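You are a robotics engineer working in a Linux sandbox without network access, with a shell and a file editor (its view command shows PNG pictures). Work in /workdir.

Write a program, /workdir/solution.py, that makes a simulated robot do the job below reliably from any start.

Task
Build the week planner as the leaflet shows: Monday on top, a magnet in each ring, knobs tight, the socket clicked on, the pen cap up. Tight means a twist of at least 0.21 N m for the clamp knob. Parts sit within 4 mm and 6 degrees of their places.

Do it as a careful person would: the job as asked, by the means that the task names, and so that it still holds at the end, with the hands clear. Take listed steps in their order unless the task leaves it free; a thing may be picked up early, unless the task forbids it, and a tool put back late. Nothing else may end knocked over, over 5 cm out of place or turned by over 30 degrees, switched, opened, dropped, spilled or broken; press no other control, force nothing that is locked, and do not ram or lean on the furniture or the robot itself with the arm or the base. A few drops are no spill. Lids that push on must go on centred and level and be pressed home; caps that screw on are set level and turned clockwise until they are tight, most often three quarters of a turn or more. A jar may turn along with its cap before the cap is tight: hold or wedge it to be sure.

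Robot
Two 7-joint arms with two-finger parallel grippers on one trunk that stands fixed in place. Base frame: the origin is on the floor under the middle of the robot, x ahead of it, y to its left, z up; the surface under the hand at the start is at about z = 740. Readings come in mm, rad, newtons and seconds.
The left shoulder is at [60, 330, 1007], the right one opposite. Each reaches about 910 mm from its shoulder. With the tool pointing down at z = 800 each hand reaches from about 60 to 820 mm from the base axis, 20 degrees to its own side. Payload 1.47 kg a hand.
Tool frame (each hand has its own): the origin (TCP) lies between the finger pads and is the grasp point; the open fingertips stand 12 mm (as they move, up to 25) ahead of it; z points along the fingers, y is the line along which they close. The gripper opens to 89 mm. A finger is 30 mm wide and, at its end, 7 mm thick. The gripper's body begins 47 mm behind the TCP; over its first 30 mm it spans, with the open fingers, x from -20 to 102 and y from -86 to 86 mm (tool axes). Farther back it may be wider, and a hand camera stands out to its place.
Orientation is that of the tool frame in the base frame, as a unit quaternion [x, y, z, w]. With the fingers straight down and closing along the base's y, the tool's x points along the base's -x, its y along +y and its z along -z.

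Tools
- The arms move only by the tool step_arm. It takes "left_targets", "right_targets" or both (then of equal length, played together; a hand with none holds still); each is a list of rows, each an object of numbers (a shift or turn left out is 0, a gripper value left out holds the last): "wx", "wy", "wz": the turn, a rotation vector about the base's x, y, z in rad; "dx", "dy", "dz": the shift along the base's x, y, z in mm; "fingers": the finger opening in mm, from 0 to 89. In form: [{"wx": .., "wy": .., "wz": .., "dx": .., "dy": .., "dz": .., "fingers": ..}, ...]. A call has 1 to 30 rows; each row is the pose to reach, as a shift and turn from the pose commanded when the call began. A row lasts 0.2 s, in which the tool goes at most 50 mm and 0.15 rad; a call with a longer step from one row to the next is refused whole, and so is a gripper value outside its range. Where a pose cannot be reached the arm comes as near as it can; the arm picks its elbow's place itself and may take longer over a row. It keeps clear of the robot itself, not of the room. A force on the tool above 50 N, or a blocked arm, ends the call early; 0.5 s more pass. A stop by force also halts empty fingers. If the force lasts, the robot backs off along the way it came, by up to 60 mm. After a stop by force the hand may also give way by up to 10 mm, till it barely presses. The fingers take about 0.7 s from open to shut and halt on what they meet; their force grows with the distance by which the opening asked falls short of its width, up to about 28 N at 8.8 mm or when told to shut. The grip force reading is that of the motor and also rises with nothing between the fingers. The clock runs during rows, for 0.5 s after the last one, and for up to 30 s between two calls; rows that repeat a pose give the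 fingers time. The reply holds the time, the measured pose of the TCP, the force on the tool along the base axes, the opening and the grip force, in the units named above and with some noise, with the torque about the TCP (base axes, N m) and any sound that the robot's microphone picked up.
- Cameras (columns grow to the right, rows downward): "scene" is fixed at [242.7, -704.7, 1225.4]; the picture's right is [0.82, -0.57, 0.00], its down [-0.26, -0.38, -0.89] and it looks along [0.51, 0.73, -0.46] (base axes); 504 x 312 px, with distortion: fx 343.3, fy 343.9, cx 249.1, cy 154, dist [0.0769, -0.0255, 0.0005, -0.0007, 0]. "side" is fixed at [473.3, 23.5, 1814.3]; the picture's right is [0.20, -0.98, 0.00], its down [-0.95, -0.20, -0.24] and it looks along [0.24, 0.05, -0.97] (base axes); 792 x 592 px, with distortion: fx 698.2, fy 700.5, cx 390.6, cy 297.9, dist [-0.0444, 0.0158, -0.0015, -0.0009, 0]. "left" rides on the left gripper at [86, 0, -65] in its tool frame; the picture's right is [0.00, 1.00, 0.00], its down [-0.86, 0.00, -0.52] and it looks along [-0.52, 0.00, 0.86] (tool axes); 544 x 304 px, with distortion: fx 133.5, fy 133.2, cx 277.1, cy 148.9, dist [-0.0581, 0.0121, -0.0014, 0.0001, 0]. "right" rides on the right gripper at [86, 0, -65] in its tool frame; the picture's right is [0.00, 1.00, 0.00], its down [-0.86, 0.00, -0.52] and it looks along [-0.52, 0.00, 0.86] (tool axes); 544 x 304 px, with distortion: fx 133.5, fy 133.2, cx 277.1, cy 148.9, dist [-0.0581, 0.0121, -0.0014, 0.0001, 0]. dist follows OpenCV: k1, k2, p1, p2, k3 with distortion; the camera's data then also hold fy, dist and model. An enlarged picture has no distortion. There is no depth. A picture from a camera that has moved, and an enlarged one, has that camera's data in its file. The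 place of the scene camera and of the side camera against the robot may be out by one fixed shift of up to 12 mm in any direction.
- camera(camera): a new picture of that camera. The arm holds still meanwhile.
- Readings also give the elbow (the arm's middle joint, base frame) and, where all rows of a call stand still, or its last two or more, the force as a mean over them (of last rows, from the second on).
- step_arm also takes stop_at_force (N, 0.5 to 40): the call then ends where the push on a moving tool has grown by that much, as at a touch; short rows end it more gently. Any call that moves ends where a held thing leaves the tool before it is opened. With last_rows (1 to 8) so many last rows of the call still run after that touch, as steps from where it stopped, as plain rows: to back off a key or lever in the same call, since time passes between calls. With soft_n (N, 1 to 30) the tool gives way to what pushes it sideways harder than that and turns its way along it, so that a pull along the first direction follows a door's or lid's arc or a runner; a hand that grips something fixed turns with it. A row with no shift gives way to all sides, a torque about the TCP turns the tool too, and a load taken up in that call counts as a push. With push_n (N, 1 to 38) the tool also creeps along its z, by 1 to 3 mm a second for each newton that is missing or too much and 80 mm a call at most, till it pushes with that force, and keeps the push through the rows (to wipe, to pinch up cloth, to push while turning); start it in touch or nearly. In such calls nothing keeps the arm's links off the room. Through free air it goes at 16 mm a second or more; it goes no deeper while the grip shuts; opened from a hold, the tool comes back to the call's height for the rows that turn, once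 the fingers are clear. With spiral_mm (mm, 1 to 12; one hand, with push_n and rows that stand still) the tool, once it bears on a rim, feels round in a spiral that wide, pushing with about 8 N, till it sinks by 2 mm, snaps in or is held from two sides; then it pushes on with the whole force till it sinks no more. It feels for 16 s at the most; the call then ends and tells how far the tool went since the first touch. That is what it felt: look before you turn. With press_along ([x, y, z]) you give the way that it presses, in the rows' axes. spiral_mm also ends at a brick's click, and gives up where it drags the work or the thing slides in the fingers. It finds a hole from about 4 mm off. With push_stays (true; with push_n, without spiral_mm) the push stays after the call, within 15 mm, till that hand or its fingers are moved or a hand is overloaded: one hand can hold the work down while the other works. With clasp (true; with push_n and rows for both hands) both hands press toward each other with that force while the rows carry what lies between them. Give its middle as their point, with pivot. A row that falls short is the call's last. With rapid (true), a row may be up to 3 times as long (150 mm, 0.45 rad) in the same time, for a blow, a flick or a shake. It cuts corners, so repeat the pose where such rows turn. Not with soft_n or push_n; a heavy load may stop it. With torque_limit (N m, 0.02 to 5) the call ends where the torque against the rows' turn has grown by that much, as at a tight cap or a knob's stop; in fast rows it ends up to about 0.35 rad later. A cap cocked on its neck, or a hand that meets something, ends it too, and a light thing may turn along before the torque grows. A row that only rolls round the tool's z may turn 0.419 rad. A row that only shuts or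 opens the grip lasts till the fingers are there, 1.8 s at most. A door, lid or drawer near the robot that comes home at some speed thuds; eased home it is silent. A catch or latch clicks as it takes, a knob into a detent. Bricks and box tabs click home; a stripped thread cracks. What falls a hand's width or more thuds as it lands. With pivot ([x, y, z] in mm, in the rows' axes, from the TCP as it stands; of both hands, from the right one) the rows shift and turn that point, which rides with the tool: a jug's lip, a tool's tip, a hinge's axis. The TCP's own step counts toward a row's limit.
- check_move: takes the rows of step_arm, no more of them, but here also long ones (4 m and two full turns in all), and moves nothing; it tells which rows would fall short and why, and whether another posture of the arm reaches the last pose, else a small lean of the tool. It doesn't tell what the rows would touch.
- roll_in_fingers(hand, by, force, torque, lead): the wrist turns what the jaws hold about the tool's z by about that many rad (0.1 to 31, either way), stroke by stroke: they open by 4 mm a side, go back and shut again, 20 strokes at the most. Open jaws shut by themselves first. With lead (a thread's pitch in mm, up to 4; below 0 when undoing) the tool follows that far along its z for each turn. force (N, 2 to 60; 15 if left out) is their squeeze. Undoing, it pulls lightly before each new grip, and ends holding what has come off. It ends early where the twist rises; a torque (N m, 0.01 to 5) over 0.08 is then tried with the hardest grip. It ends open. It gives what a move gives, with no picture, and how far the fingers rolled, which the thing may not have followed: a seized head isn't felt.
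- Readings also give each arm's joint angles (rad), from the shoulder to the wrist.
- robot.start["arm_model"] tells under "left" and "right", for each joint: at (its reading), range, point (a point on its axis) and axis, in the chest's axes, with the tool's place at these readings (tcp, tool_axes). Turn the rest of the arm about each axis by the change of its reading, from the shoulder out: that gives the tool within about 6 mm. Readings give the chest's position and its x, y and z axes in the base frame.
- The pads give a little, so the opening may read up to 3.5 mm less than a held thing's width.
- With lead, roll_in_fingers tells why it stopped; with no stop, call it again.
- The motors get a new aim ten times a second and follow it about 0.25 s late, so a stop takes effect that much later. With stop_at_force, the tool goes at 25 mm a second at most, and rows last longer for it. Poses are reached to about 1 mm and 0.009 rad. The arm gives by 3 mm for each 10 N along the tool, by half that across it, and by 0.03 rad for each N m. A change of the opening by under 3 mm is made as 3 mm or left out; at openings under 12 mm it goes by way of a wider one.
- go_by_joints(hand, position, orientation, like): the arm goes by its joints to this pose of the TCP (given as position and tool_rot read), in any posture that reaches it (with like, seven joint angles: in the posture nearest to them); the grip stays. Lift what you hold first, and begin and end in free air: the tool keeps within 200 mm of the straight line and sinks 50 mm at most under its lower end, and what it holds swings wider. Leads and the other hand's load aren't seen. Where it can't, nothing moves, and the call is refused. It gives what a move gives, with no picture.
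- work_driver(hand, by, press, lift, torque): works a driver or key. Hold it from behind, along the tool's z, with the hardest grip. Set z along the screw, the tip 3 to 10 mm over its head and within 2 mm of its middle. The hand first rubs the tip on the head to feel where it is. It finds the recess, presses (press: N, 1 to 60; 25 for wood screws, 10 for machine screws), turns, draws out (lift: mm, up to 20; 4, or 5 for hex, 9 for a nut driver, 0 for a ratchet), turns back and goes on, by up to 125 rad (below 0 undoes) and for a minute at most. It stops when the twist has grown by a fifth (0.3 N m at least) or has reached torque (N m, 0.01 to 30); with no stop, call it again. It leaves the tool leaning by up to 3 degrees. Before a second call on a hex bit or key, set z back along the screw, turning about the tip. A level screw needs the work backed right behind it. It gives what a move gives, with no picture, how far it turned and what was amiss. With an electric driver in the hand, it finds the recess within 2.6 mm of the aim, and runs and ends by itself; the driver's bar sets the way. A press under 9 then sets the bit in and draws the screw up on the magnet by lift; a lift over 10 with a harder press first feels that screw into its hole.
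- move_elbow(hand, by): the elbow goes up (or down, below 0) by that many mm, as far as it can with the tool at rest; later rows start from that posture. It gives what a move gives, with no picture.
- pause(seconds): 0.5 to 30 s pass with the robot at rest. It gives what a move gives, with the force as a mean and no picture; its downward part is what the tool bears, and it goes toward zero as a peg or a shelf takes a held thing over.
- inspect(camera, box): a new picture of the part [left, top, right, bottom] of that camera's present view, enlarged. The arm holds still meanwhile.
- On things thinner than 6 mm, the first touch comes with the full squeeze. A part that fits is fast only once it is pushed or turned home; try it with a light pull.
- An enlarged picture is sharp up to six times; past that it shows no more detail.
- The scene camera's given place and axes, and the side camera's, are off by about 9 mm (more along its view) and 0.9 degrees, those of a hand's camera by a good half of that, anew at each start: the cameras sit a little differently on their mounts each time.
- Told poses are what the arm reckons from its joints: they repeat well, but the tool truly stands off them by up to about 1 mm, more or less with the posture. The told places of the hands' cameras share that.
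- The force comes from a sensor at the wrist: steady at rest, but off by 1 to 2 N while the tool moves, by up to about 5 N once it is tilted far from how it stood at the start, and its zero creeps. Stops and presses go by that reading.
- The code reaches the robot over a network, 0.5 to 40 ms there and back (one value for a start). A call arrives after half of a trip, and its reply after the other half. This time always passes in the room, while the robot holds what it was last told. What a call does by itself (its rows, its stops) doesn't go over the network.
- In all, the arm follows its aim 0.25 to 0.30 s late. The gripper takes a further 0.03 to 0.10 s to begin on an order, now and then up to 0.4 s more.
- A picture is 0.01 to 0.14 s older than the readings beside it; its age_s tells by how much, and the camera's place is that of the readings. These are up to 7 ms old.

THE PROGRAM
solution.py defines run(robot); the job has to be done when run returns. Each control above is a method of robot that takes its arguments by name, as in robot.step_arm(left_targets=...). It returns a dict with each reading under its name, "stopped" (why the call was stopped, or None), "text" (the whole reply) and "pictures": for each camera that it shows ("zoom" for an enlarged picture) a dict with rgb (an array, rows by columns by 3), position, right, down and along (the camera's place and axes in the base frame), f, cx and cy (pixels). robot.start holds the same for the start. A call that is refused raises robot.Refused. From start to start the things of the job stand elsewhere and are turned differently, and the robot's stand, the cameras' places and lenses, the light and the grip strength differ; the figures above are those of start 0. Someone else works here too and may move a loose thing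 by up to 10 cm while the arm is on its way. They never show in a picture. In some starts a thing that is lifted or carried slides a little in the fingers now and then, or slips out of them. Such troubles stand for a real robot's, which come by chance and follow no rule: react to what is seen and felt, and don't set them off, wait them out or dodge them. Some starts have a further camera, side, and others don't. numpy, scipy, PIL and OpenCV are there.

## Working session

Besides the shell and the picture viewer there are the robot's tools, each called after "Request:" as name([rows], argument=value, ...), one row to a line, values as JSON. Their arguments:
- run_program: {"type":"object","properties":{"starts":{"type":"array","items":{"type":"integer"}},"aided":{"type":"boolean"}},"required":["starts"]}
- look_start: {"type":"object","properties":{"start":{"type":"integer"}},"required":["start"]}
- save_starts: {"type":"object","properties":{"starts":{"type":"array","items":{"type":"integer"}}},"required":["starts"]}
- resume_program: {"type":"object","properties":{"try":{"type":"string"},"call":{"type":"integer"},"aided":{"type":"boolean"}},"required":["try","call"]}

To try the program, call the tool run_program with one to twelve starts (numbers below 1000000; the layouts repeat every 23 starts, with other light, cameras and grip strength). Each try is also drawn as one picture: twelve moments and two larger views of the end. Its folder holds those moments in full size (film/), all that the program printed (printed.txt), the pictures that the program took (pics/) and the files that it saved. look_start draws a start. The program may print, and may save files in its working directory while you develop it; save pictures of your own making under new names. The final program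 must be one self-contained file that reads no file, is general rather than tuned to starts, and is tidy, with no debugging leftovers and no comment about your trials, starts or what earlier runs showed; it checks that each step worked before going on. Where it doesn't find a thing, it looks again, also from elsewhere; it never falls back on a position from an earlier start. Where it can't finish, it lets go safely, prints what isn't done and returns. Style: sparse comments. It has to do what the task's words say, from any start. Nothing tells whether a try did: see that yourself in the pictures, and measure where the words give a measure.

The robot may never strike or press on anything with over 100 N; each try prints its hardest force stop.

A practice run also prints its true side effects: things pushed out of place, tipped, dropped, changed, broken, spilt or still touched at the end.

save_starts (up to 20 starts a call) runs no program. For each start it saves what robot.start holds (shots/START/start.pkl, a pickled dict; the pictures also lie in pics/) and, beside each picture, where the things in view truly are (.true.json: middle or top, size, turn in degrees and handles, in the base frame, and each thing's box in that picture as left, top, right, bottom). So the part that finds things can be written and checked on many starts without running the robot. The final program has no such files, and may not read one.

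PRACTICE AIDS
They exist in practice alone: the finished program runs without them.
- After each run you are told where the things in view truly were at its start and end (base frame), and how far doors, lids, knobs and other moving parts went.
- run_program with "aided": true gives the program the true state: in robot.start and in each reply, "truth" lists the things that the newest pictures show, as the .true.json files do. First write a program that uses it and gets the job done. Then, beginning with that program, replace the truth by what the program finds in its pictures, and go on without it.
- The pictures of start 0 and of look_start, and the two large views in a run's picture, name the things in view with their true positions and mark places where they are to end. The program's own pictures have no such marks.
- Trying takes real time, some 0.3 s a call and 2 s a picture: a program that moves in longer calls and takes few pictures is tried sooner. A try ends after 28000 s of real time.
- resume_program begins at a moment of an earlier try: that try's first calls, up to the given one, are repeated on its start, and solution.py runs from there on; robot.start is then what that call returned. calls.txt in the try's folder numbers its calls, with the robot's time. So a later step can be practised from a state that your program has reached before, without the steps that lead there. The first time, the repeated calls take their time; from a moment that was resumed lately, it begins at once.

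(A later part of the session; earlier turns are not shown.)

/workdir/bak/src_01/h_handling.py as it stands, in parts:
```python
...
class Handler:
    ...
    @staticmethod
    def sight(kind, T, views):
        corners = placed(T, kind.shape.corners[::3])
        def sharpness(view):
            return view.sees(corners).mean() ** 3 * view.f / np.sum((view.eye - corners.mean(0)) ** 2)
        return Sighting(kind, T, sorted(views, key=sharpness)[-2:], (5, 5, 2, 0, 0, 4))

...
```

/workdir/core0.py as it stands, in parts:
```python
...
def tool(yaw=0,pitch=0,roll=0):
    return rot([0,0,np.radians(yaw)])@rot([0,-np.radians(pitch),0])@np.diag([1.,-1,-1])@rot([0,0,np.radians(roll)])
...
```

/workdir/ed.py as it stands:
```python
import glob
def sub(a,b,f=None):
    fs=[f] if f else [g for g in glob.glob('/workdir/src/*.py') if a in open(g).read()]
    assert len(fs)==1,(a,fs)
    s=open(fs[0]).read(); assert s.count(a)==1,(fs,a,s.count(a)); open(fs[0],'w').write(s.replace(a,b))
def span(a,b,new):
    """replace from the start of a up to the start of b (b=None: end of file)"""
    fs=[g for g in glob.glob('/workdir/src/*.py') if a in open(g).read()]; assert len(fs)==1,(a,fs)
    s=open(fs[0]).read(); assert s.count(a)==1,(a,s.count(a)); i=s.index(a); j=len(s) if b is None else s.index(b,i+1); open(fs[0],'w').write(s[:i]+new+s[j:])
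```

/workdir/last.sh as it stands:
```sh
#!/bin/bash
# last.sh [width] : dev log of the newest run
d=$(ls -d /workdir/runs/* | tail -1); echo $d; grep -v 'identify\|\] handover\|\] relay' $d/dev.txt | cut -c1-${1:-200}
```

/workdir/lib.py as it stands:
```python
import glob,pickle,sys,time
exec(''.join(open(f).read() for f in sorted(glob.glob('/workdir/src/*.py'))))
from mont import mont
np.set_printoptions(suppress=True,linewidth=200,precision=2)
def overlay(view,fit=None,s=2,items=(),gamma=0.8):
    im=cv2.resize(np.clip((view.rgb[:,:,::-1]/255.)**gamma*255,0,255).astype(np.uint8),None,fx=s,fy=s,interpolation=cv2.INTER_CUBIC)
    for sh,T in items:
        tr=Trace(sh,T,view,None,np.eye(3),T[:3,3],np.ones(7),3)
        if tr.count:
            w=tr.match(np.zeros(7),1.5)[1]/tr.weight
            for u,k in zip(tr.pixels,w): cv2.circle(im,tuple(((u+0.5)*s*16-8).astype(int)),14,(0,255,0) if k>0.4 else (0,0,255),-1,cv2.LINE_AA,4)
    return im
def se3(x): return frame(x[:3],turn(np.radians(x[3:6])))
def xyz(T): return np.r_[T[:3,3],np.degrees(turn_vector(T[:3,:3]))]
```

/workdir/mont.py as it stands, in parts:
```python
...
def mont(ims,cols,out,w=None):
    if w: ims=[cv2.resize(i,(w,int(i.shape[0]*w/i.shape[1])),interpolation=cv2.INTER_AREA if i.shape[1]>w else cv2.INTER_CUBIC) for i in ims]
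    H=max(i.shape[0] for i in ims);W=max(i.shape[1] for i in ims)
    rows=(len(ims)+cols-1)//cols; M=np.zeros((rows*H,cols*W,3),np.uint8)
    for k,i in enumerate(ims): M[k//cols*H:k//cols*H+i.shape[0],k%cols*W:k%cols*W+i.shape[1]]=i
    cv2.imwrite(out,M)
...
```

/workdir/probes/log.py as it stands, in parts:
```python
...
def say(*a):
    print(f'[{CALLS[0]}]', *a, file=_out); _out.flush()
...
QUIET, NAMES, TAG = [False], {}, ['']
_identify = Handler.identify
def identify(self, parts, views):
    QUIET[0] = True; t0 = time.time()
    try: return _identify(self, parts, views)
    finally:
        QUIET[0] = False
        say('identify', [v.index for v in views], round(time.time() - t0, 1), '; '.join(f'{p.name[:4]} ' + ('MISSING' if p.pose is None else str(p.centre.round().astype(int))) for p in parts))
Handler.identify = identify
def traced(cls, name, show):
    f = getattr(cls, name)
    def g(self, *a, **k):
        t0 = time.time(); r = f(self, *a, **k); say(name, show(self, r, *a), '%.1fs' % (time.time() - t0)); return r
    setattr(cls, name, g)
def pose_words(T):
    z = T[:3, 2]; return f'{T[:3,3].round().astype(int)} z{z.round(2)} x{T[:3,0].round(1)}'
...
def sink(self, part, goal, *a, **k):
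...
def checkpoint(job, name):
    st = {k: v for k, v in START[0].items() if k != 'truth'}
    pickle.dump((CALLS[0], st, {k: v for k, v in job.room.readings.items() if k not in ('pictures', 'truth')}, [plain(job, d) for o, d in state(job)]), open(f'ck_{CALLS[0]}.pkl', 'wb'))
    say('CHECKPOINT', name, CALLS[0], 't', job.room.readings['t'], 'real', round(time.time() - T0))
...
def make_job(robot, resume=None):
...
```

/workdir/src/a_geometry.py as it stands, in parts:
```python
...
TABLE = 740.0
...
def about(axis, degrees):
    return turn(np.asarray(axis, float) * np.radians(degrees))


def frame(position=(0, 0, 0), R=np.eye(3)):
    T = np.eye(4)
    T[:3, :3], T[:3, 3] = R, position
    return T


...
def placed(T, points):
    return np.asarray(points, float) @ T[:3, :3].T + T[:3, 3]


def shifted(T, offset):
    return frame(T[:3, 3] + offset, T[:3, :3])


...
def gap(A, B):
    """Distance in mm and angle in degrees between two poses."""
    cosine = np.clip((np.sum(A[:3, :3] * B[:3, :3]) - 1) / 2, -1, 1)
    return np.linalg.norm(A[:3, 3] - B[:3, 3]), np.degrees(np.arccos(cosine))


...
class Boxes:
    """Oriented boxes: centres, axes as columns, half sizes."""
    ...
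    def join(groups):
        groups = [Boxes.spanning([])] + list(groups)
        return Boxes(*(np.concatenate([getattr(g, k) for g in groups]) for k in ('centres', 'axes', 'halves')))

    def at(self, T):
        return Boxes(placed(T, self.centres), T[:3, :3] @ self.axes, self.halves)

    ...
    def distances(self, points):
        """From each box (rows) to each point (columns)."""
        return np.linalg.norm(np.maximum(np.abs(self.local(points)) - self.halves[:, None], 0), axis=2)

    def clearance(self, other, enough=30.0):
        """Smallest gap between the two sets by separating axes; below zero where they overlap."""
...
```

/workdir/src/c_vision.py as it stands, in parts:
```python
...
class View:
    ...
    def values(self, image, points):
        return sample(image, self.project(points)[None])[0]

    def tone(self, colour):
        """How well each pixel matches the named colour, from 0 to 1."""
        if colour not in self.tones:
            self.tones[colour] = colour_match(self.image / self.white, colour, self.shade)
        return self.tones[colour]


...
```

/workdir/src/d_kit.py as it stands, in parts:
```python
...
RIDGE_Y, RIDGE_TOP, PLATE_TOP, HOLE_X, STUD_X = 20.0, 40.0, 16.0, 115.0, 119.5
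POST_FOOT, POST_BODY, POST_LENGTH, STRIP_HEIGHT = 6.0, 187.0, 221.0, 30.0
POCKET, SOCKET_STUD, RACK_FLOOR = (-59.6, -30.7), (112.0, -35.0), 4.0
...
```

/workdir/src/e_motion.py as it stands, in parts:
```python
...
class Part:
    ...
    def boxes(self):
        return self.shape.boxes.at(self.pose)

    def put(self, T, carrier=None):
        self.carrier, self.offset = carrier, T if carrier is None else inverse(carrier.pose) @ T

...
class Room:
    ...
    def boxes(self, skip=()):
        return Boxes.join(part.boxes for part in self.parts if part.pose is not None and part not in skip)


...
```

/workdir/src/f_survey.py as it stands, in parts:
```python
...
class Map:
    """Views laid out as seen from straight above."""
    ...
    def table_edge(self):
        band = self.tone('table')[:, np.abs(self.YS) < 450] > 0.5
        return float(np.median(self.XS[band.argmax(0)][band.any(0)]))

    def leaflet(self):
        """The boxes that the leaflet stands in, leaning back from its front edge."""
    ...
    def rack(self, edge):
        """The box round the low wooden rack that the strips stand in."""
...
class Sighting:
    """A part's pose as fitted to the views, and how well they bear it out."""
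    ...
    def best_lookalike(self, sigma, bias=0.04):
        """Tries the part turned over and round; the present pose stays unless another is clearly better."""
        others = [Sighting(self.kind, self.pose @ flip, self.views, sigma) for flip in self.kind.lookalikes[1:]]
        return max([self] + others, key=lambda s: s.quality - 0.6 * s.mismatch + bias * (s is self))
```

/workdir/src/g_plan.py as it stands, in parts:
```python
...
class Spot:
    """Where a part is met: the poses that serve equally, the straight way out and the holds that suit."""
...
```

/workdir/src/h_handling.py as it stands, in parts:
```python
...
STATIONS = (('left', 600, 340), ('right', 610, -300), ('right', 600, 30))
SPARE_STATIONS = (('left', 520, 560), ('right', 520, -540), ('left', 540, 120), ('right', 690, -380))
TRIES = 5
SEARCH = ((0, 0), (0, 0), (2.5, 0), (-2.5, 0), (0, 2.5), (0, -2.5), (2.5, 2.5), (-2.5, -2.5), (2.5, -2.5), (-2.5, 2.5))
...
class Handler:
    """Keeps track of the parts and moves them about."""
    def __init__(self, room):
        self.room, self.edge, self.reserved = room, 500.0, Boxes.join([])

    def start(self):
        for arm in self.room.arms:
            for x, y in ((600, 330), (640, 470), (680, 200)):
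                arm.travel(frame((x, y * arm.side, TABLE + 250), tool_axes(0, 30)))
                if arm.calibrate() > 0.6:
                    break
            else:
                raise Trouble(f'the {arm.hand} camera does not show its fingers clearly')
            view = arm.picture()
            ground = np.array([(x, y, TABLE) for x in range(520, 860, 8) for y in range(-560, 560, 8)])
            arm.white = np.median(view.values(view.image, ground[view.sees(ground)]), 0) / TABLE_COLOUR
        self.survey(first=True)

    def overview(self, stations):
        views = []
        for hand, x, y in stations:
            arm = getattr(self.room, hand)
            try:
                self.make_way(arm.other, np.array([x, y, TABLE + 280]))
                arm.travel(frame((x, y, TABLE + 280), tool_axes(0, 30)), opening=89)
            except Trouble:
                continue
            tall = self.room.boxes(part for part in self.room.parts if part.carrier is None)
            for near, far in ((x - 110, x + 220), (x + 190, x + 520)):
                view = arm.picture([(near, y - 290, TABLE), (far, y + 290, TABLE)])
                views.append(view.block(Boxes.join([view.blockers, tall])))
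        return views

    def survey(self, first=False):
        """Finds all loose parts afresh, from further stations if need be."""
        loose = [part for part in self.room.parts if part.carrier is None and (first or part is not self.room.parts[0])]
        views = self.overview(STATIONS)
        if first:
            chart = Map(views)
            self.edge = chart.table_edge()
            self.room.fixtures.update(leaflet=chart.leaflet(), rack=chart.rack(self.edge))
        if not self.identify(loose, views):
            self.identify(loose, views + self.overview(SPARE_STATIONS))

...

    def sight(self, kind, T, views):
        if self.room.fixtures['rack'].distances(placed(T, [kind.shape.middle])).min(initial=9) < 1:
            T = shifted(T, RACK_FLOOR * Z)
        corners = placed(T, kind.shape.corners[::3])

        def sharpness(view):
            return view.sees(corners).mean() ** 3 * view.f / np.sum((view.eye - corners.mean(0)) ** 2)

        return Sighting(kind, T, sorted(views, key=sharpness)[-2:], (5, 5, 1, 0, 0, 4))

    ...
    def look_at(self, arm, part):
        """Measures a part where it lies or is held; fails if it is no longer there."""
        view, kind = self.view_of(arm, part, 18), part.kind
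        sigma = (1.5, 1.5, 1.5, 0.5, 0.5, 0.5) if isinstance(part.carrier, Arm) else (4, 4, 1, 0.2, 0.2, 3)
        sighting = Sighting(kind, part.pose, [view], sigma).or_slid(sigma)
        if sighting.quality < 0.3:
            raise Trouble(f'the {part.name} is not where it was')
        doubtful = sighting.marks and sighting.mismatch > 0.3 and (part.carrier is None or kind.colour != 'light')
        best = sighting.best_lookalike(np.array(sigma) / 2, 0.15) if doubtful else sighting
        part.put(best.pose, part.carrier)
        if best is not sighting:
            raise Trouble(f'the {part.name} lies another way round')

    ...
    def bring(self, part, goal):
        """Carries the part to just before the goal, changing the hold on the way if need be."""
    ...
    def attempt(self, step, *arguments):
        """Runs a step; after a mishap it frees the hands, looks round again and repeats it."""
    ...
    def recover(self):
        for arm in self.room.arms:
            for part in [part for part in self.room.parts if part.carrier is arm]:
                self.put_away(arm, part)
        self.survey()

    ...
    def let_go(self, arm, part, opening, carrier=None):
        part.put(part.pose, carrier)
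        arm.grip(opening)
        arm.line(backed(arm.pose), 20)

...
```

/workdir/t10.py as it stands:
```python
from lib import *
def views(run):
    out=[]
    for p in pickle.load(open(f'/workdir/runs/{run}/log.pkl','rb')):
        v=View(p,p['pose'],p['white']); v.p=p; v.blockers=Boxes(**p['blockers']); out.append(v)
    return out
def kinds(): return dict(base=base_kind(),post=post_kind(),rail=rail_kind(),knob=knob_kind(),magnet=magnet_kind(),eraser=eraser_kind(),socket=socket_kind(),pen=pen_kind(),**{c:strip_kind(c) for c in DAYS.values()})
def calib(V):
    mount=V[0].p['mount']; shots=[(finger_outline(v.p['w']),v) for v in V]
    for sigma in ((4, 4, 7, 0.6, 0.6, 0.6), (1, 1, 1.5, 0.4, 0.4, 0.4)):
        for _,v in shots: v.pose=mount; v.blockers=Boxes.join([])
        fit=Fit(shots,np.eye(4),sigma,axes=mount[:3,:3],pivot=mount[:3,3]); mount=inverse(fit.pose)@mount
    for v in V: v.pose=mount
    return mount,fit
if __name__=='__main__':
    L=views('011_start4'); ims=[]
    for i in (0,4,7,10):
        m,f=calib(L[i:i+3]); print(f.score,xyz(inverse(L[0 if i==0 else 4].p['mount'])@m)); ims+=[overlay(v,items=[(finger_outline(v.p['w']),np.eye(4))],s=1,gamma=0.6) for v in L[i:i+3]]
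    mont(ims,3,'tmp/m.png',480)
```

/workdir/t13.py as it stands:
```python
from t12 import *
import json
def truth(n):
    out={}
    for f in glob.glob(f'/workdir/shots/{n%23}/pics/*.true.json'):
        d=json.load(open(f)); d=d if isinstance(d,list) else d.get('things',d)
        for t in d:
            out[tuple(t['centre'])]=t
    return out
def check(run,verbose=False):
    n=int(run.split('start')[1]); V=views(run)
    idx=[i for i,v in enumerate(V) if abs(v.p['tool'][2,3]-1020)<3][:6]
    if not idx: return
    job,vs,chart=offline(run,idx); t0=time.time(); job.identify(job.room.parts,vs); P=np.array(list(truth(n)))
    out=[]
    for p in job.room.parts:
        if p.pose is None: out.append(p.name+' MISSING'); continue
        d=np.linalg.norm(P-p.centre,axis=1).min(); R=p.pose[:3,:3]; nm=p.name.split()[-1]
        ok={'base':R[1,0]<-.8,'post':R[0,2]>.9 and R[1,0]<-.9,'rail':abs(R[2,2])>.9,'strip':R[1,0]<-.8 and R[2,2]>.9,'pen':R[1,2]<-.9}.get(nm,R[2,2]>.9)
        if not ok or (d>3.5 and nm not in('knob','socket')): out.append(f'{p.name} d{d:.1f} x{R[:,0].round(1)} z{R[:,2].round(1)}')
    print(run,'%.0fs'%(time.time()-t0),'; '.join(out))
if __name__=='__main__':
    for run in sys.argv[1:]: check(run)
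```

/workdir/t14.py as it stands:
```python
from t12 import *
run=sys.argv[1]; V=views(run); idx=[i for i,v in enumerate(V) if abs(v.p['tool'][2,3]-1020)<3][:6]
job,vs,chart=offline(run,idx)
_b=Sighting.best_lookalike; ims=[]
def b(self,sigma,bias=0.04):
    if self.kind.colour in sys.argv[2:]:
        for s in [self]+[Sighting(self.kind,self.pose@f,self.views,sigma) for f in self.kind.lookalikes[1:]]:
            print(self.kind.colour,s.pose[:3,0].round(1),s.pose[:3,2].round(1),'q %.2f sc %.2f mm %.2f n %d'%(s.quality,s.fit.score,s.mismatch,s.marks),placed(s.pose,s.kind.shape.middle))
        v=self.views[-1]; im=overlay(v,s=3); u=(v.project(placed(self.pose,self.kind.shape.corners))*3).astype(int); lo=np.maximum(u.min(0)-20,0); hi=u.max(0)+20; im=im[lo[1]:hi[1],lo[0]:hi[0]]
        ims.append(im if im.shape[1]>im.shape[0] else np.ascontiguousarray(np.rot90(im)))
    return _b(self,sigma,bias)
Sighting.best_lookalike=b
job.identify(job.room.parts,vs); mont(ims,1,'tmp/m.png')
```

View /workdir/tmp/m.png

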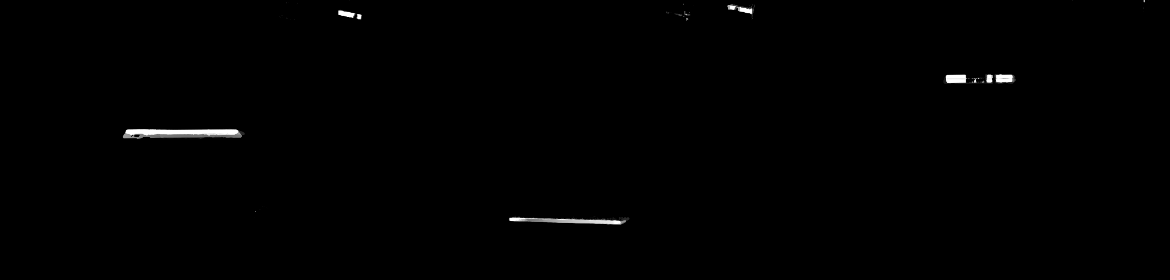

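```bash
cd /workdir && python3 - <<'EOF'
from ed import *
sub("self.room.boxes(part for part in self.room.parts if part.carrier is None)","self.room.boxes([part for part in self.room.parts if part.carrier is None])")
span("    def survey(self, first=False):","    def sight(",'''    def survey(self):
        """Finds the loose parts that are not where they were, from further stations if need be."""
        views = self.overview(STATIONS)
        if self.edge is None:
            chart = Map(views)
            self.edge = chart.table_edge()
            self.room.fixtures.update(leaflet=chart.leaflet(), rack=chart.rack(self.edge))
        loose = [part for part in self.room.parts if part.carrier is None]
        former = {part: part.pose for part in loose}
        for part in loose:
            if part.pose is not None and self.gone(part, views):
                part.put(None)
        if not self.identify(loose, former, views):
            self.identify(loose, former, views + self.overview(SPARE_STATIONS))
        if self.room.parts[0].pose is None:
            self.room.parts[0].put(former[self.room.parts[0]])

    def gone(self, part, views):
        sighting = self.sight(part.kind, part.pose, views)
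        return sighting.fit.count > 10 and (sighting.quality < 0.25 or gap(sighting.pose, part.pose)[0] > 7)

    def identify(self, parts, former, views):
        """Looks for those of the parts whose places are unknown; tells whether all were found."""
        chart = Map(views)
        ground = np.stack(np.broadcast_arrays(chart.XS[:, None], chart.YS, TABLE + 1), -1)
        behind = self.room.fixtures['leaflet'].distances(ground.reshape(-1, 3)).min(0, initial=99) < 1
        allowed = ~behind.reshape(ground.shape[:2]) & (ground[..., 0] > self.edge) & (np.abs(ground[..., 1]) < 650)
        for kind in dict.fromkeys(part.kind for part in parts if part.pose is None):
            alike = [part for part in self.room.parts if part.kind is kind]
            guesses = [guess for up in kind.ups for guess in chart.guesses(kind, up, allowed, len(alike) + 2)]
            sightings = [(merit, self.sight(kind, self.supported(kind, T), views)) for merit, T in guesses]
            for merit, sighting in sorted(sightings, key=lambda s: -s[0] / 2 - s[1].quality):
                part = next((part for part in alike if part.pose is None), None)
                free = self.room.boxes().clearance(kind.shape.boxes.at(sighting.pose)) > -5
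                if part and free and merit / 2 + sighting.quality > 0.53:
                    likely = frame(R=about(Z, -90)) if former[part] is None else former[part]
                    pose = min((sighting.pose @ flip for flip in kind.lookalikes), key=lambda T: gap(T, likely)[1])
                    sigma = (4, 4, 0.5, 0, 0, 2)
                    part.put(Sighting(kind, pose, sighting.views, sigma).best_lookalike(sigma).pose)
        return all(part.pose is not None for part in parts)

    def supported(self, kind, T):
        """A pose on the table, raised if it lies in the rack."""
        in_rack = self.room.fixtures['rack'].distances(placed(T, [kind.shape.middle])).min(initial=9) < 1
        return shifted(T, in_rack * RACK_FLOOR * Z)

    @staticmethod
''')
span("    def sight(self, kind, T, views):","        corners = placed(T, kind","    def sight(kind, T, views):\n")
sub("self.survey(first=True)","self.survey()")
sub("room, 500.0, Boxes.join([])","room, None, Boxes.join([])")
sub("""        if sighting.quality < 0.3:
            raise""","""        if sighting.quality < 0.3:
            raise""")
EOF
python3 - <<'EOF'
s=open('/workdir/probes/log.py').read()
s=s.replace("def identify(self, parts, views):","def identify(self, parts, former, views):").replace("try: return _identify(self, parts, views)","lost = [p for p in parts if p.pose is None]\n    try: return _identify(self, parts, former, views)")
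s=s.replace("""astype(int))) for p in parts))""","""astype(int))) for p in lost))""").replace("say('identify', [v.index for v in views],","say('found', views[0].index, views[-1].index,")
s=s.replace("Handler.identify = identify","""Handler.identify = identify
_gone = Handler.gone
def gone(self, part, views):
    QUIET[0] = True
    try: return _gone(self, part, views)
    finally: QUIET[0] = False
Handler.gone = gone""")
open('/workdir/probes/log.py','w').write(s)
for f in ('t13.py','t14.py'):
    s=open('/workdir/'+f).read().replace("job.identify(job.room.parts,vs)","job.identify(job.room.parts,{p:None for p in job.room.parts},vs)"); open('/workdir/'+f,'w').write(s)
EOF
cat >> src/i_job.py <<'EOF'

    def slide_strip(self, level):
        strip = self.strips[level]
        goal = self.base.pose @ frame((0, RIDGE_Y, RIDGE_TOP + level * STRIP_HEIGHT))
        depth = POST_FOOT + POST_BODY - RIDGE_TOP - level * STRIP_HEIGHT
        berth = self.bring(strip, Spot([goal], (depth + 45) * Z, lambda hold: hold.tool[2, 2] < -0.99))
        self.sink(strip, goal, depth)
        self.let_go(berth.arm, strip, berth.opening)
        strip.put(goal, self.base)
        self.look_at(berth.arm, self.base)
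EOF
cat > probes/p16.py <<'EOF'
def main(robot):
    job = make_job(robot); job.start(); job.attempt(job.place_base)
    for side in (1, -1): job.attempt(job.stand_post, side)
    checkpoint(job, 'posts')
    for level in range(5):
        job.attempt(job.slide_strip, level); checkpoint(job, 'strip')
EOF
sed -i 's/TRIES = 5/TRIES = 3/' src/h_handling.py; ./build.sh probes/log.py probes/p16.py
```

```text
1698 solution.py
```

Request:
run_program(starts=[1])

```text
start 1: the program ran to its end; ended at 176 s after 140 calls; force stops 0; side effects: planner post is still touched; picture: runs/019_start1/film.png
truly, at the start (base frame, mm): planner base middle [703.0, 21.0, 760.0], turned -62.0 degrees; grooved post middle [691.0, -155.0, 751.0], turned -90.0 degrees; grooved post middle [689.0, -228.0, 751.0], turned -89.0 degrees; head rail middle [645.0, -279.0, 750.0], turned 3.0 degrees; day strip middle [775.0, 368.0, 755.0], turned -89.0 degrees; pin magnet middle [528.0, 147.0, 751.0], turned -100.0 degrees; day strip middle [576.0, 314.0, 755.0], turned -66.0 degrees; pin magnet middle [524.0, 100.0, 751.0], turned -114.0 degrees; day strip middle [752.0, 355.0, 759.0], turned -90.0 degrees; pin magnet middle [536.0, 33.0, 751.0], turned -92.0 degrees; day strip middle [644.0, 355.0, 759.0], turned -90.0 degrees; pin magnet middle [542.0, -5.0, 751.0], turned -91.0 degrees; day strip middle [680.0, 355.0, 759.0], turned -90.0 degrees; pin magnet middle [521.0, -87.0, 751.0], turned -92.0 degrees; planner pen middle [825.0, 320.0, 751.0], turned -180.0 degrees; mini eraser middle [886.0, -358.0, 753.0], turned -17.0 degrees
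truly, at the end (base frame, mm): planner base middle [639.0, 19.0, 760.0], turned -90.0 degrees; grooved post middle [620.0, -480.0, 751.0], turned -90.0 degrees; grooved post middle [590.0, 2.0, 910.0], turned -180.0 degrees; head rail middle [645.0, -279.0, 750.0], turned 3.0 degrees; day strip middle [775.0, 368.0, 755.0], turned -89.0 degrees; pin magnet middle [528.0, 147.0, 751.0], turned -100.0 degrees; day strip middle [576.0, 314.0, 755.0], turned -66.0 degrees; pin magnet middle [524.0, 100.0, 751.0], turned -114.0 degrees; day strip middle [752.0, 355.0, 759.0], turned -90.0 degrees; pin magnet middle [536.0, 33.0, 751.0], turned -92.0 degrees; day strip middle [644.0, 355.0, 759.0], turned -90.0 degrees; pin magnet middle [542.0, -5.0, 751.0], turned -91.0 degrees; day strip middle [680.0, 355.0, 759.0], turned -90.0 degrees; pin magnet middle [521.0, -87.0, 751.0], turned -92.0 degrees; planner pen middle [825.0, 320.0, 751.0], turned -180.0 degrees; mini eraser middle [886.0, -358.0, 753.0], turned -17.0 degrees
crash
```

```bash
cd /workdir && ./last.sh 130 | grep -v "see magnet\|held"
```

```text
/workdir/runs/019_start1
[32] found 8 13 8.2 base [704  21 762]; head [ 646 -279  750]; post [ 691 -228  752]; post [ 692 -155  751]; Frid [774 368 755]; T
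[32] TAKE base left c3.7 h[-4. 20. 44.] o58 [719  34 785] z[ 0.12 -0.23 -0.97] x[-0.5  0.9 -0.3] -> [660  24 784] z[ 0.   -0.26 -0
[39]   see base [14] q 0.56 n 328 mm 0.30 d [-1.42  0.17 -0.11] [ 0.01 -0.06 -0.08]
[39]   see base [14] q 0.44 n 329 mm 0.30 d [-0.31  0.5  -0.1 ] [ 0.02 -0.05  0.02]
[43]   see base [15] q 0.63 n 250 mm 0.30 d [ 0.08 -0.64  0.01] [ 0.04 -0.05 -0.1 ]
[43]   see base [15] q 0.50 n 251 mm 0.30 d [-0.52  0.77 -0.17] [ 0.03 -0.01 -0.04]
[45]   see base [16] q 0.56 n 251 mm 0.30 d [-0.   -0.05 -0.01] [-0.03 -0.11  0.03]
[45]   see base [16] q 0.41 n 274 mm 0.30 d [ 0.24 -0.53 -0.15] [ 0.03  0.01 -0.01]
[49]   see base [17] q 0.55 n 251 mm 0.30 d [-0.05 -0.03 -0.06] [-0.05 -0.05  0.01]
[49]   see base [17] q 0.44 n 252 mm 0.30 d [-0.05  0.44  0.04] [-0.06 -0.02 -0.03]
[54]   see base [18] q 0.60 n 325 mm 0.30 d [-1.62 -0.1   0.2 ] [-0.03  0.01 -0.12]
[54]   see base [18] q 0.60 n 325 mm 0.30 d [ 0.02 11.81 -0.01] [-0.01  0.   -0.  ]
[54] TAKE post right c3.7 h[  0. -17.  85.] o42 [ 666 -155  769] z[ 0.  0. -1.] x[1. 0. 0.] -> [600 -25 890] z[ 0.15  0.94 -0.29] 
[61]   see post [19] q 0.18 n 183 mm 0.33 d [  0.52 -16.35   0.02] [ 0.01 -0.01 -0.08]
[61] TROUBLE the post is not where it was
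[77] found 20 25 1.3 post [ 594 -171  751]
[77] TAKE post right c3.1 h[  0. -17.  85.] o42 [ 569 -171  768] z[ 0. -0. -1.] x[ 1. -0.  0.] -> [600 -25 890] z[ 0.15  0.94 -0.2
[80]   see post [26] q 0.80 n 184 mm 0.00 d [-0.44 -0.32  0.02] [ 0.    0.03 -0.05]
[84]   see post [27] q 0.72 n 152 mm 0.00 d [0.34 0.25 0.44] [ 0.02 -0.02  0.1 ]
[86]   see post [28] q 0.81 n 152 mm 0.00 d [-0.11 -0.05  0.61] [ 0.01  0.03 -0.05]
[92]   see post [29] q 0.67 n 153 mm 0.73 d [-0.09 -0.12  0.2 ] [-0.26  0.03 -0.13]
[92] TAKE post left c3.5 h[  0.  15. 144.] o42 [580  25 930] z[ 0.08 -0.98 -0.17] x[ 0.4  0.2 -0.9] -> [643 -95 890] z[ 0.87 -0.  
[95]   see post [30] q 0.24 n 193 mm 0.55 d [-0.33 -0.84 -0.51] [ 0.05 -0.07  0.02]
[95]   see post [30] q 0.14 n 194 mm 0.38 d [-1.04  1.56  1.97] [-0.08  0.11 -0.09]
[95] TROUBLE the post is not where it was
[103]   see post [31] q 0.72 n 153 mm 0.00 d [ 0.19 -0.05  0.34] [ 0.01  0.26 -0.15]
[108]   see post [32] q 0.83 n 184 mm 0.00 d [-0.66  0.12  0.03] [-0.01  0.02 -0.07]
[121] found 33 38 0.3 
[121] TAKE post right c2.9 h[  0. -17.  85.] o35 [ 665 -229  769] z[ 0.  0. -1.] x[1. 0. 0.] -> [580 -20 930] z[-0.05  0.99  0.1 ]
[124]   see post [39] q 0.86 n 185 mm 0.00 d [-0.41  0.04 -0.39] [ 0.02 -0.06  0.02]
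[128]   see post [40] q 0.89 n 152 mm 0.00 d [-0.03  0.17 -0.61] [ 0.02 -0.37 -0.03]
[130]   see post [41] q 0.76 n 141 mm 0.00 d [ 0.12 -0.   -0.72] [-0.    0.23  0.04]
[136]   see post [42] q 0.69 n 153 mm 0.00 d [-0.04  0.37  0.23] [0.07 0.04 0.04]
[136] TAKE post left c3.6 h[  0.  17. 135.] o42 [600  20 890] z[ 0.05 -0.99 -0.1 ] x[ 0.4  0.1 -0.9] -> [641 -95 881] z[ 1. -0. -0
[140]   see post [43] q 0.28 n 212 mm 0.37 d [-0.72  1.78  0.  ] [-0.08 -0.02 -0.05]
[140]   see post [43] q 0.16 n 201 mm 0.33 d [ 1.28  0.24 -2.13] [-0.05  0.21 -0.04]
[140] TROUBLE the post is not where it was
[140] CRASH 95, in main | for side in (1, -1): job.attempt(job.stand_post, side) | File "solution.py", line 1428, in attempt | ret
```

```bash
cd /workdir && python3 - <<'EOF'
from t10 import *
V=views('019_start1'); K=kinds(); k=K['post']; ims=[]
for i in (30,43):
    v=V[i]; v.shade=0.4; name,g,T,s,a=v.p['fits'][0]
    ims+= [overlay(v,items=[(k.shape,T)],s=2),cv2.cvtColor(cv2.resize((v.tone('light')*255).astype(np.uint8),None,fx=2,fy=2),cv2.COLOR_GRAY2BGR)]
    print(v.white, v.values(v.image,placed(T,[(0,0,50),(0,0,150)]))/v.white)
mont(ims,2,'tmp/m.png',600)
EOF
```

```text
[105.51 104.61 102.01] [[0.6  0.69 0.63]
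 [0.81 0.84 0.8 ]]
[105.51 104.61 102.01] [[1.09 0.98 0.88]
 [0.84 0.81 0.76]]
```

View /workdir/tmp/m.png

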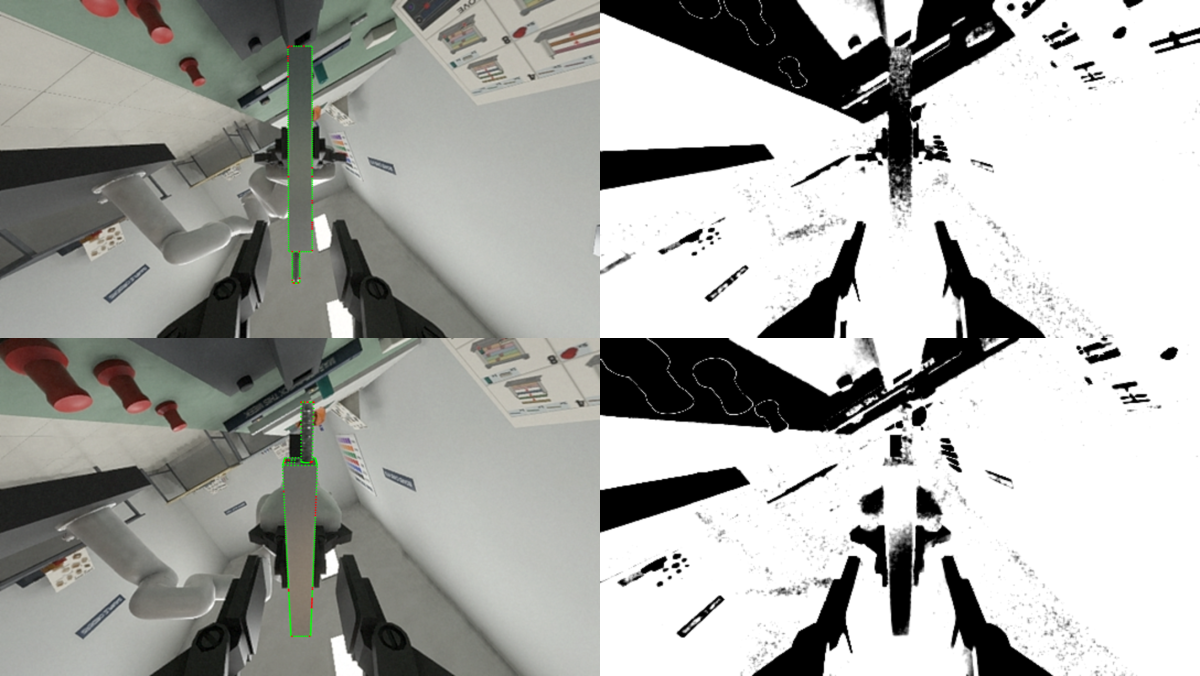

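```bash
cd /workdir && wc -l src/*.py && cat build.sh
```

```text
  187 src/a_geometry.py
  149 src/b_arm.py
  193 src/c_vision.py
  188 src/d_kit.py
  241 src/e_motion.py
  113 src/f_survey.py
  139 src/g_plan.py
  304 src/h_handling.py
   58 src/i_job.py
 1572 total
#!/bin/bash
# usage: build.sh [extra dev files...]
cd /workdir
cat src/*.py "$@" > solution.py
python3 -c "import ast;ast.parse(open('solution.py').read())" && wc -l solution.py
```

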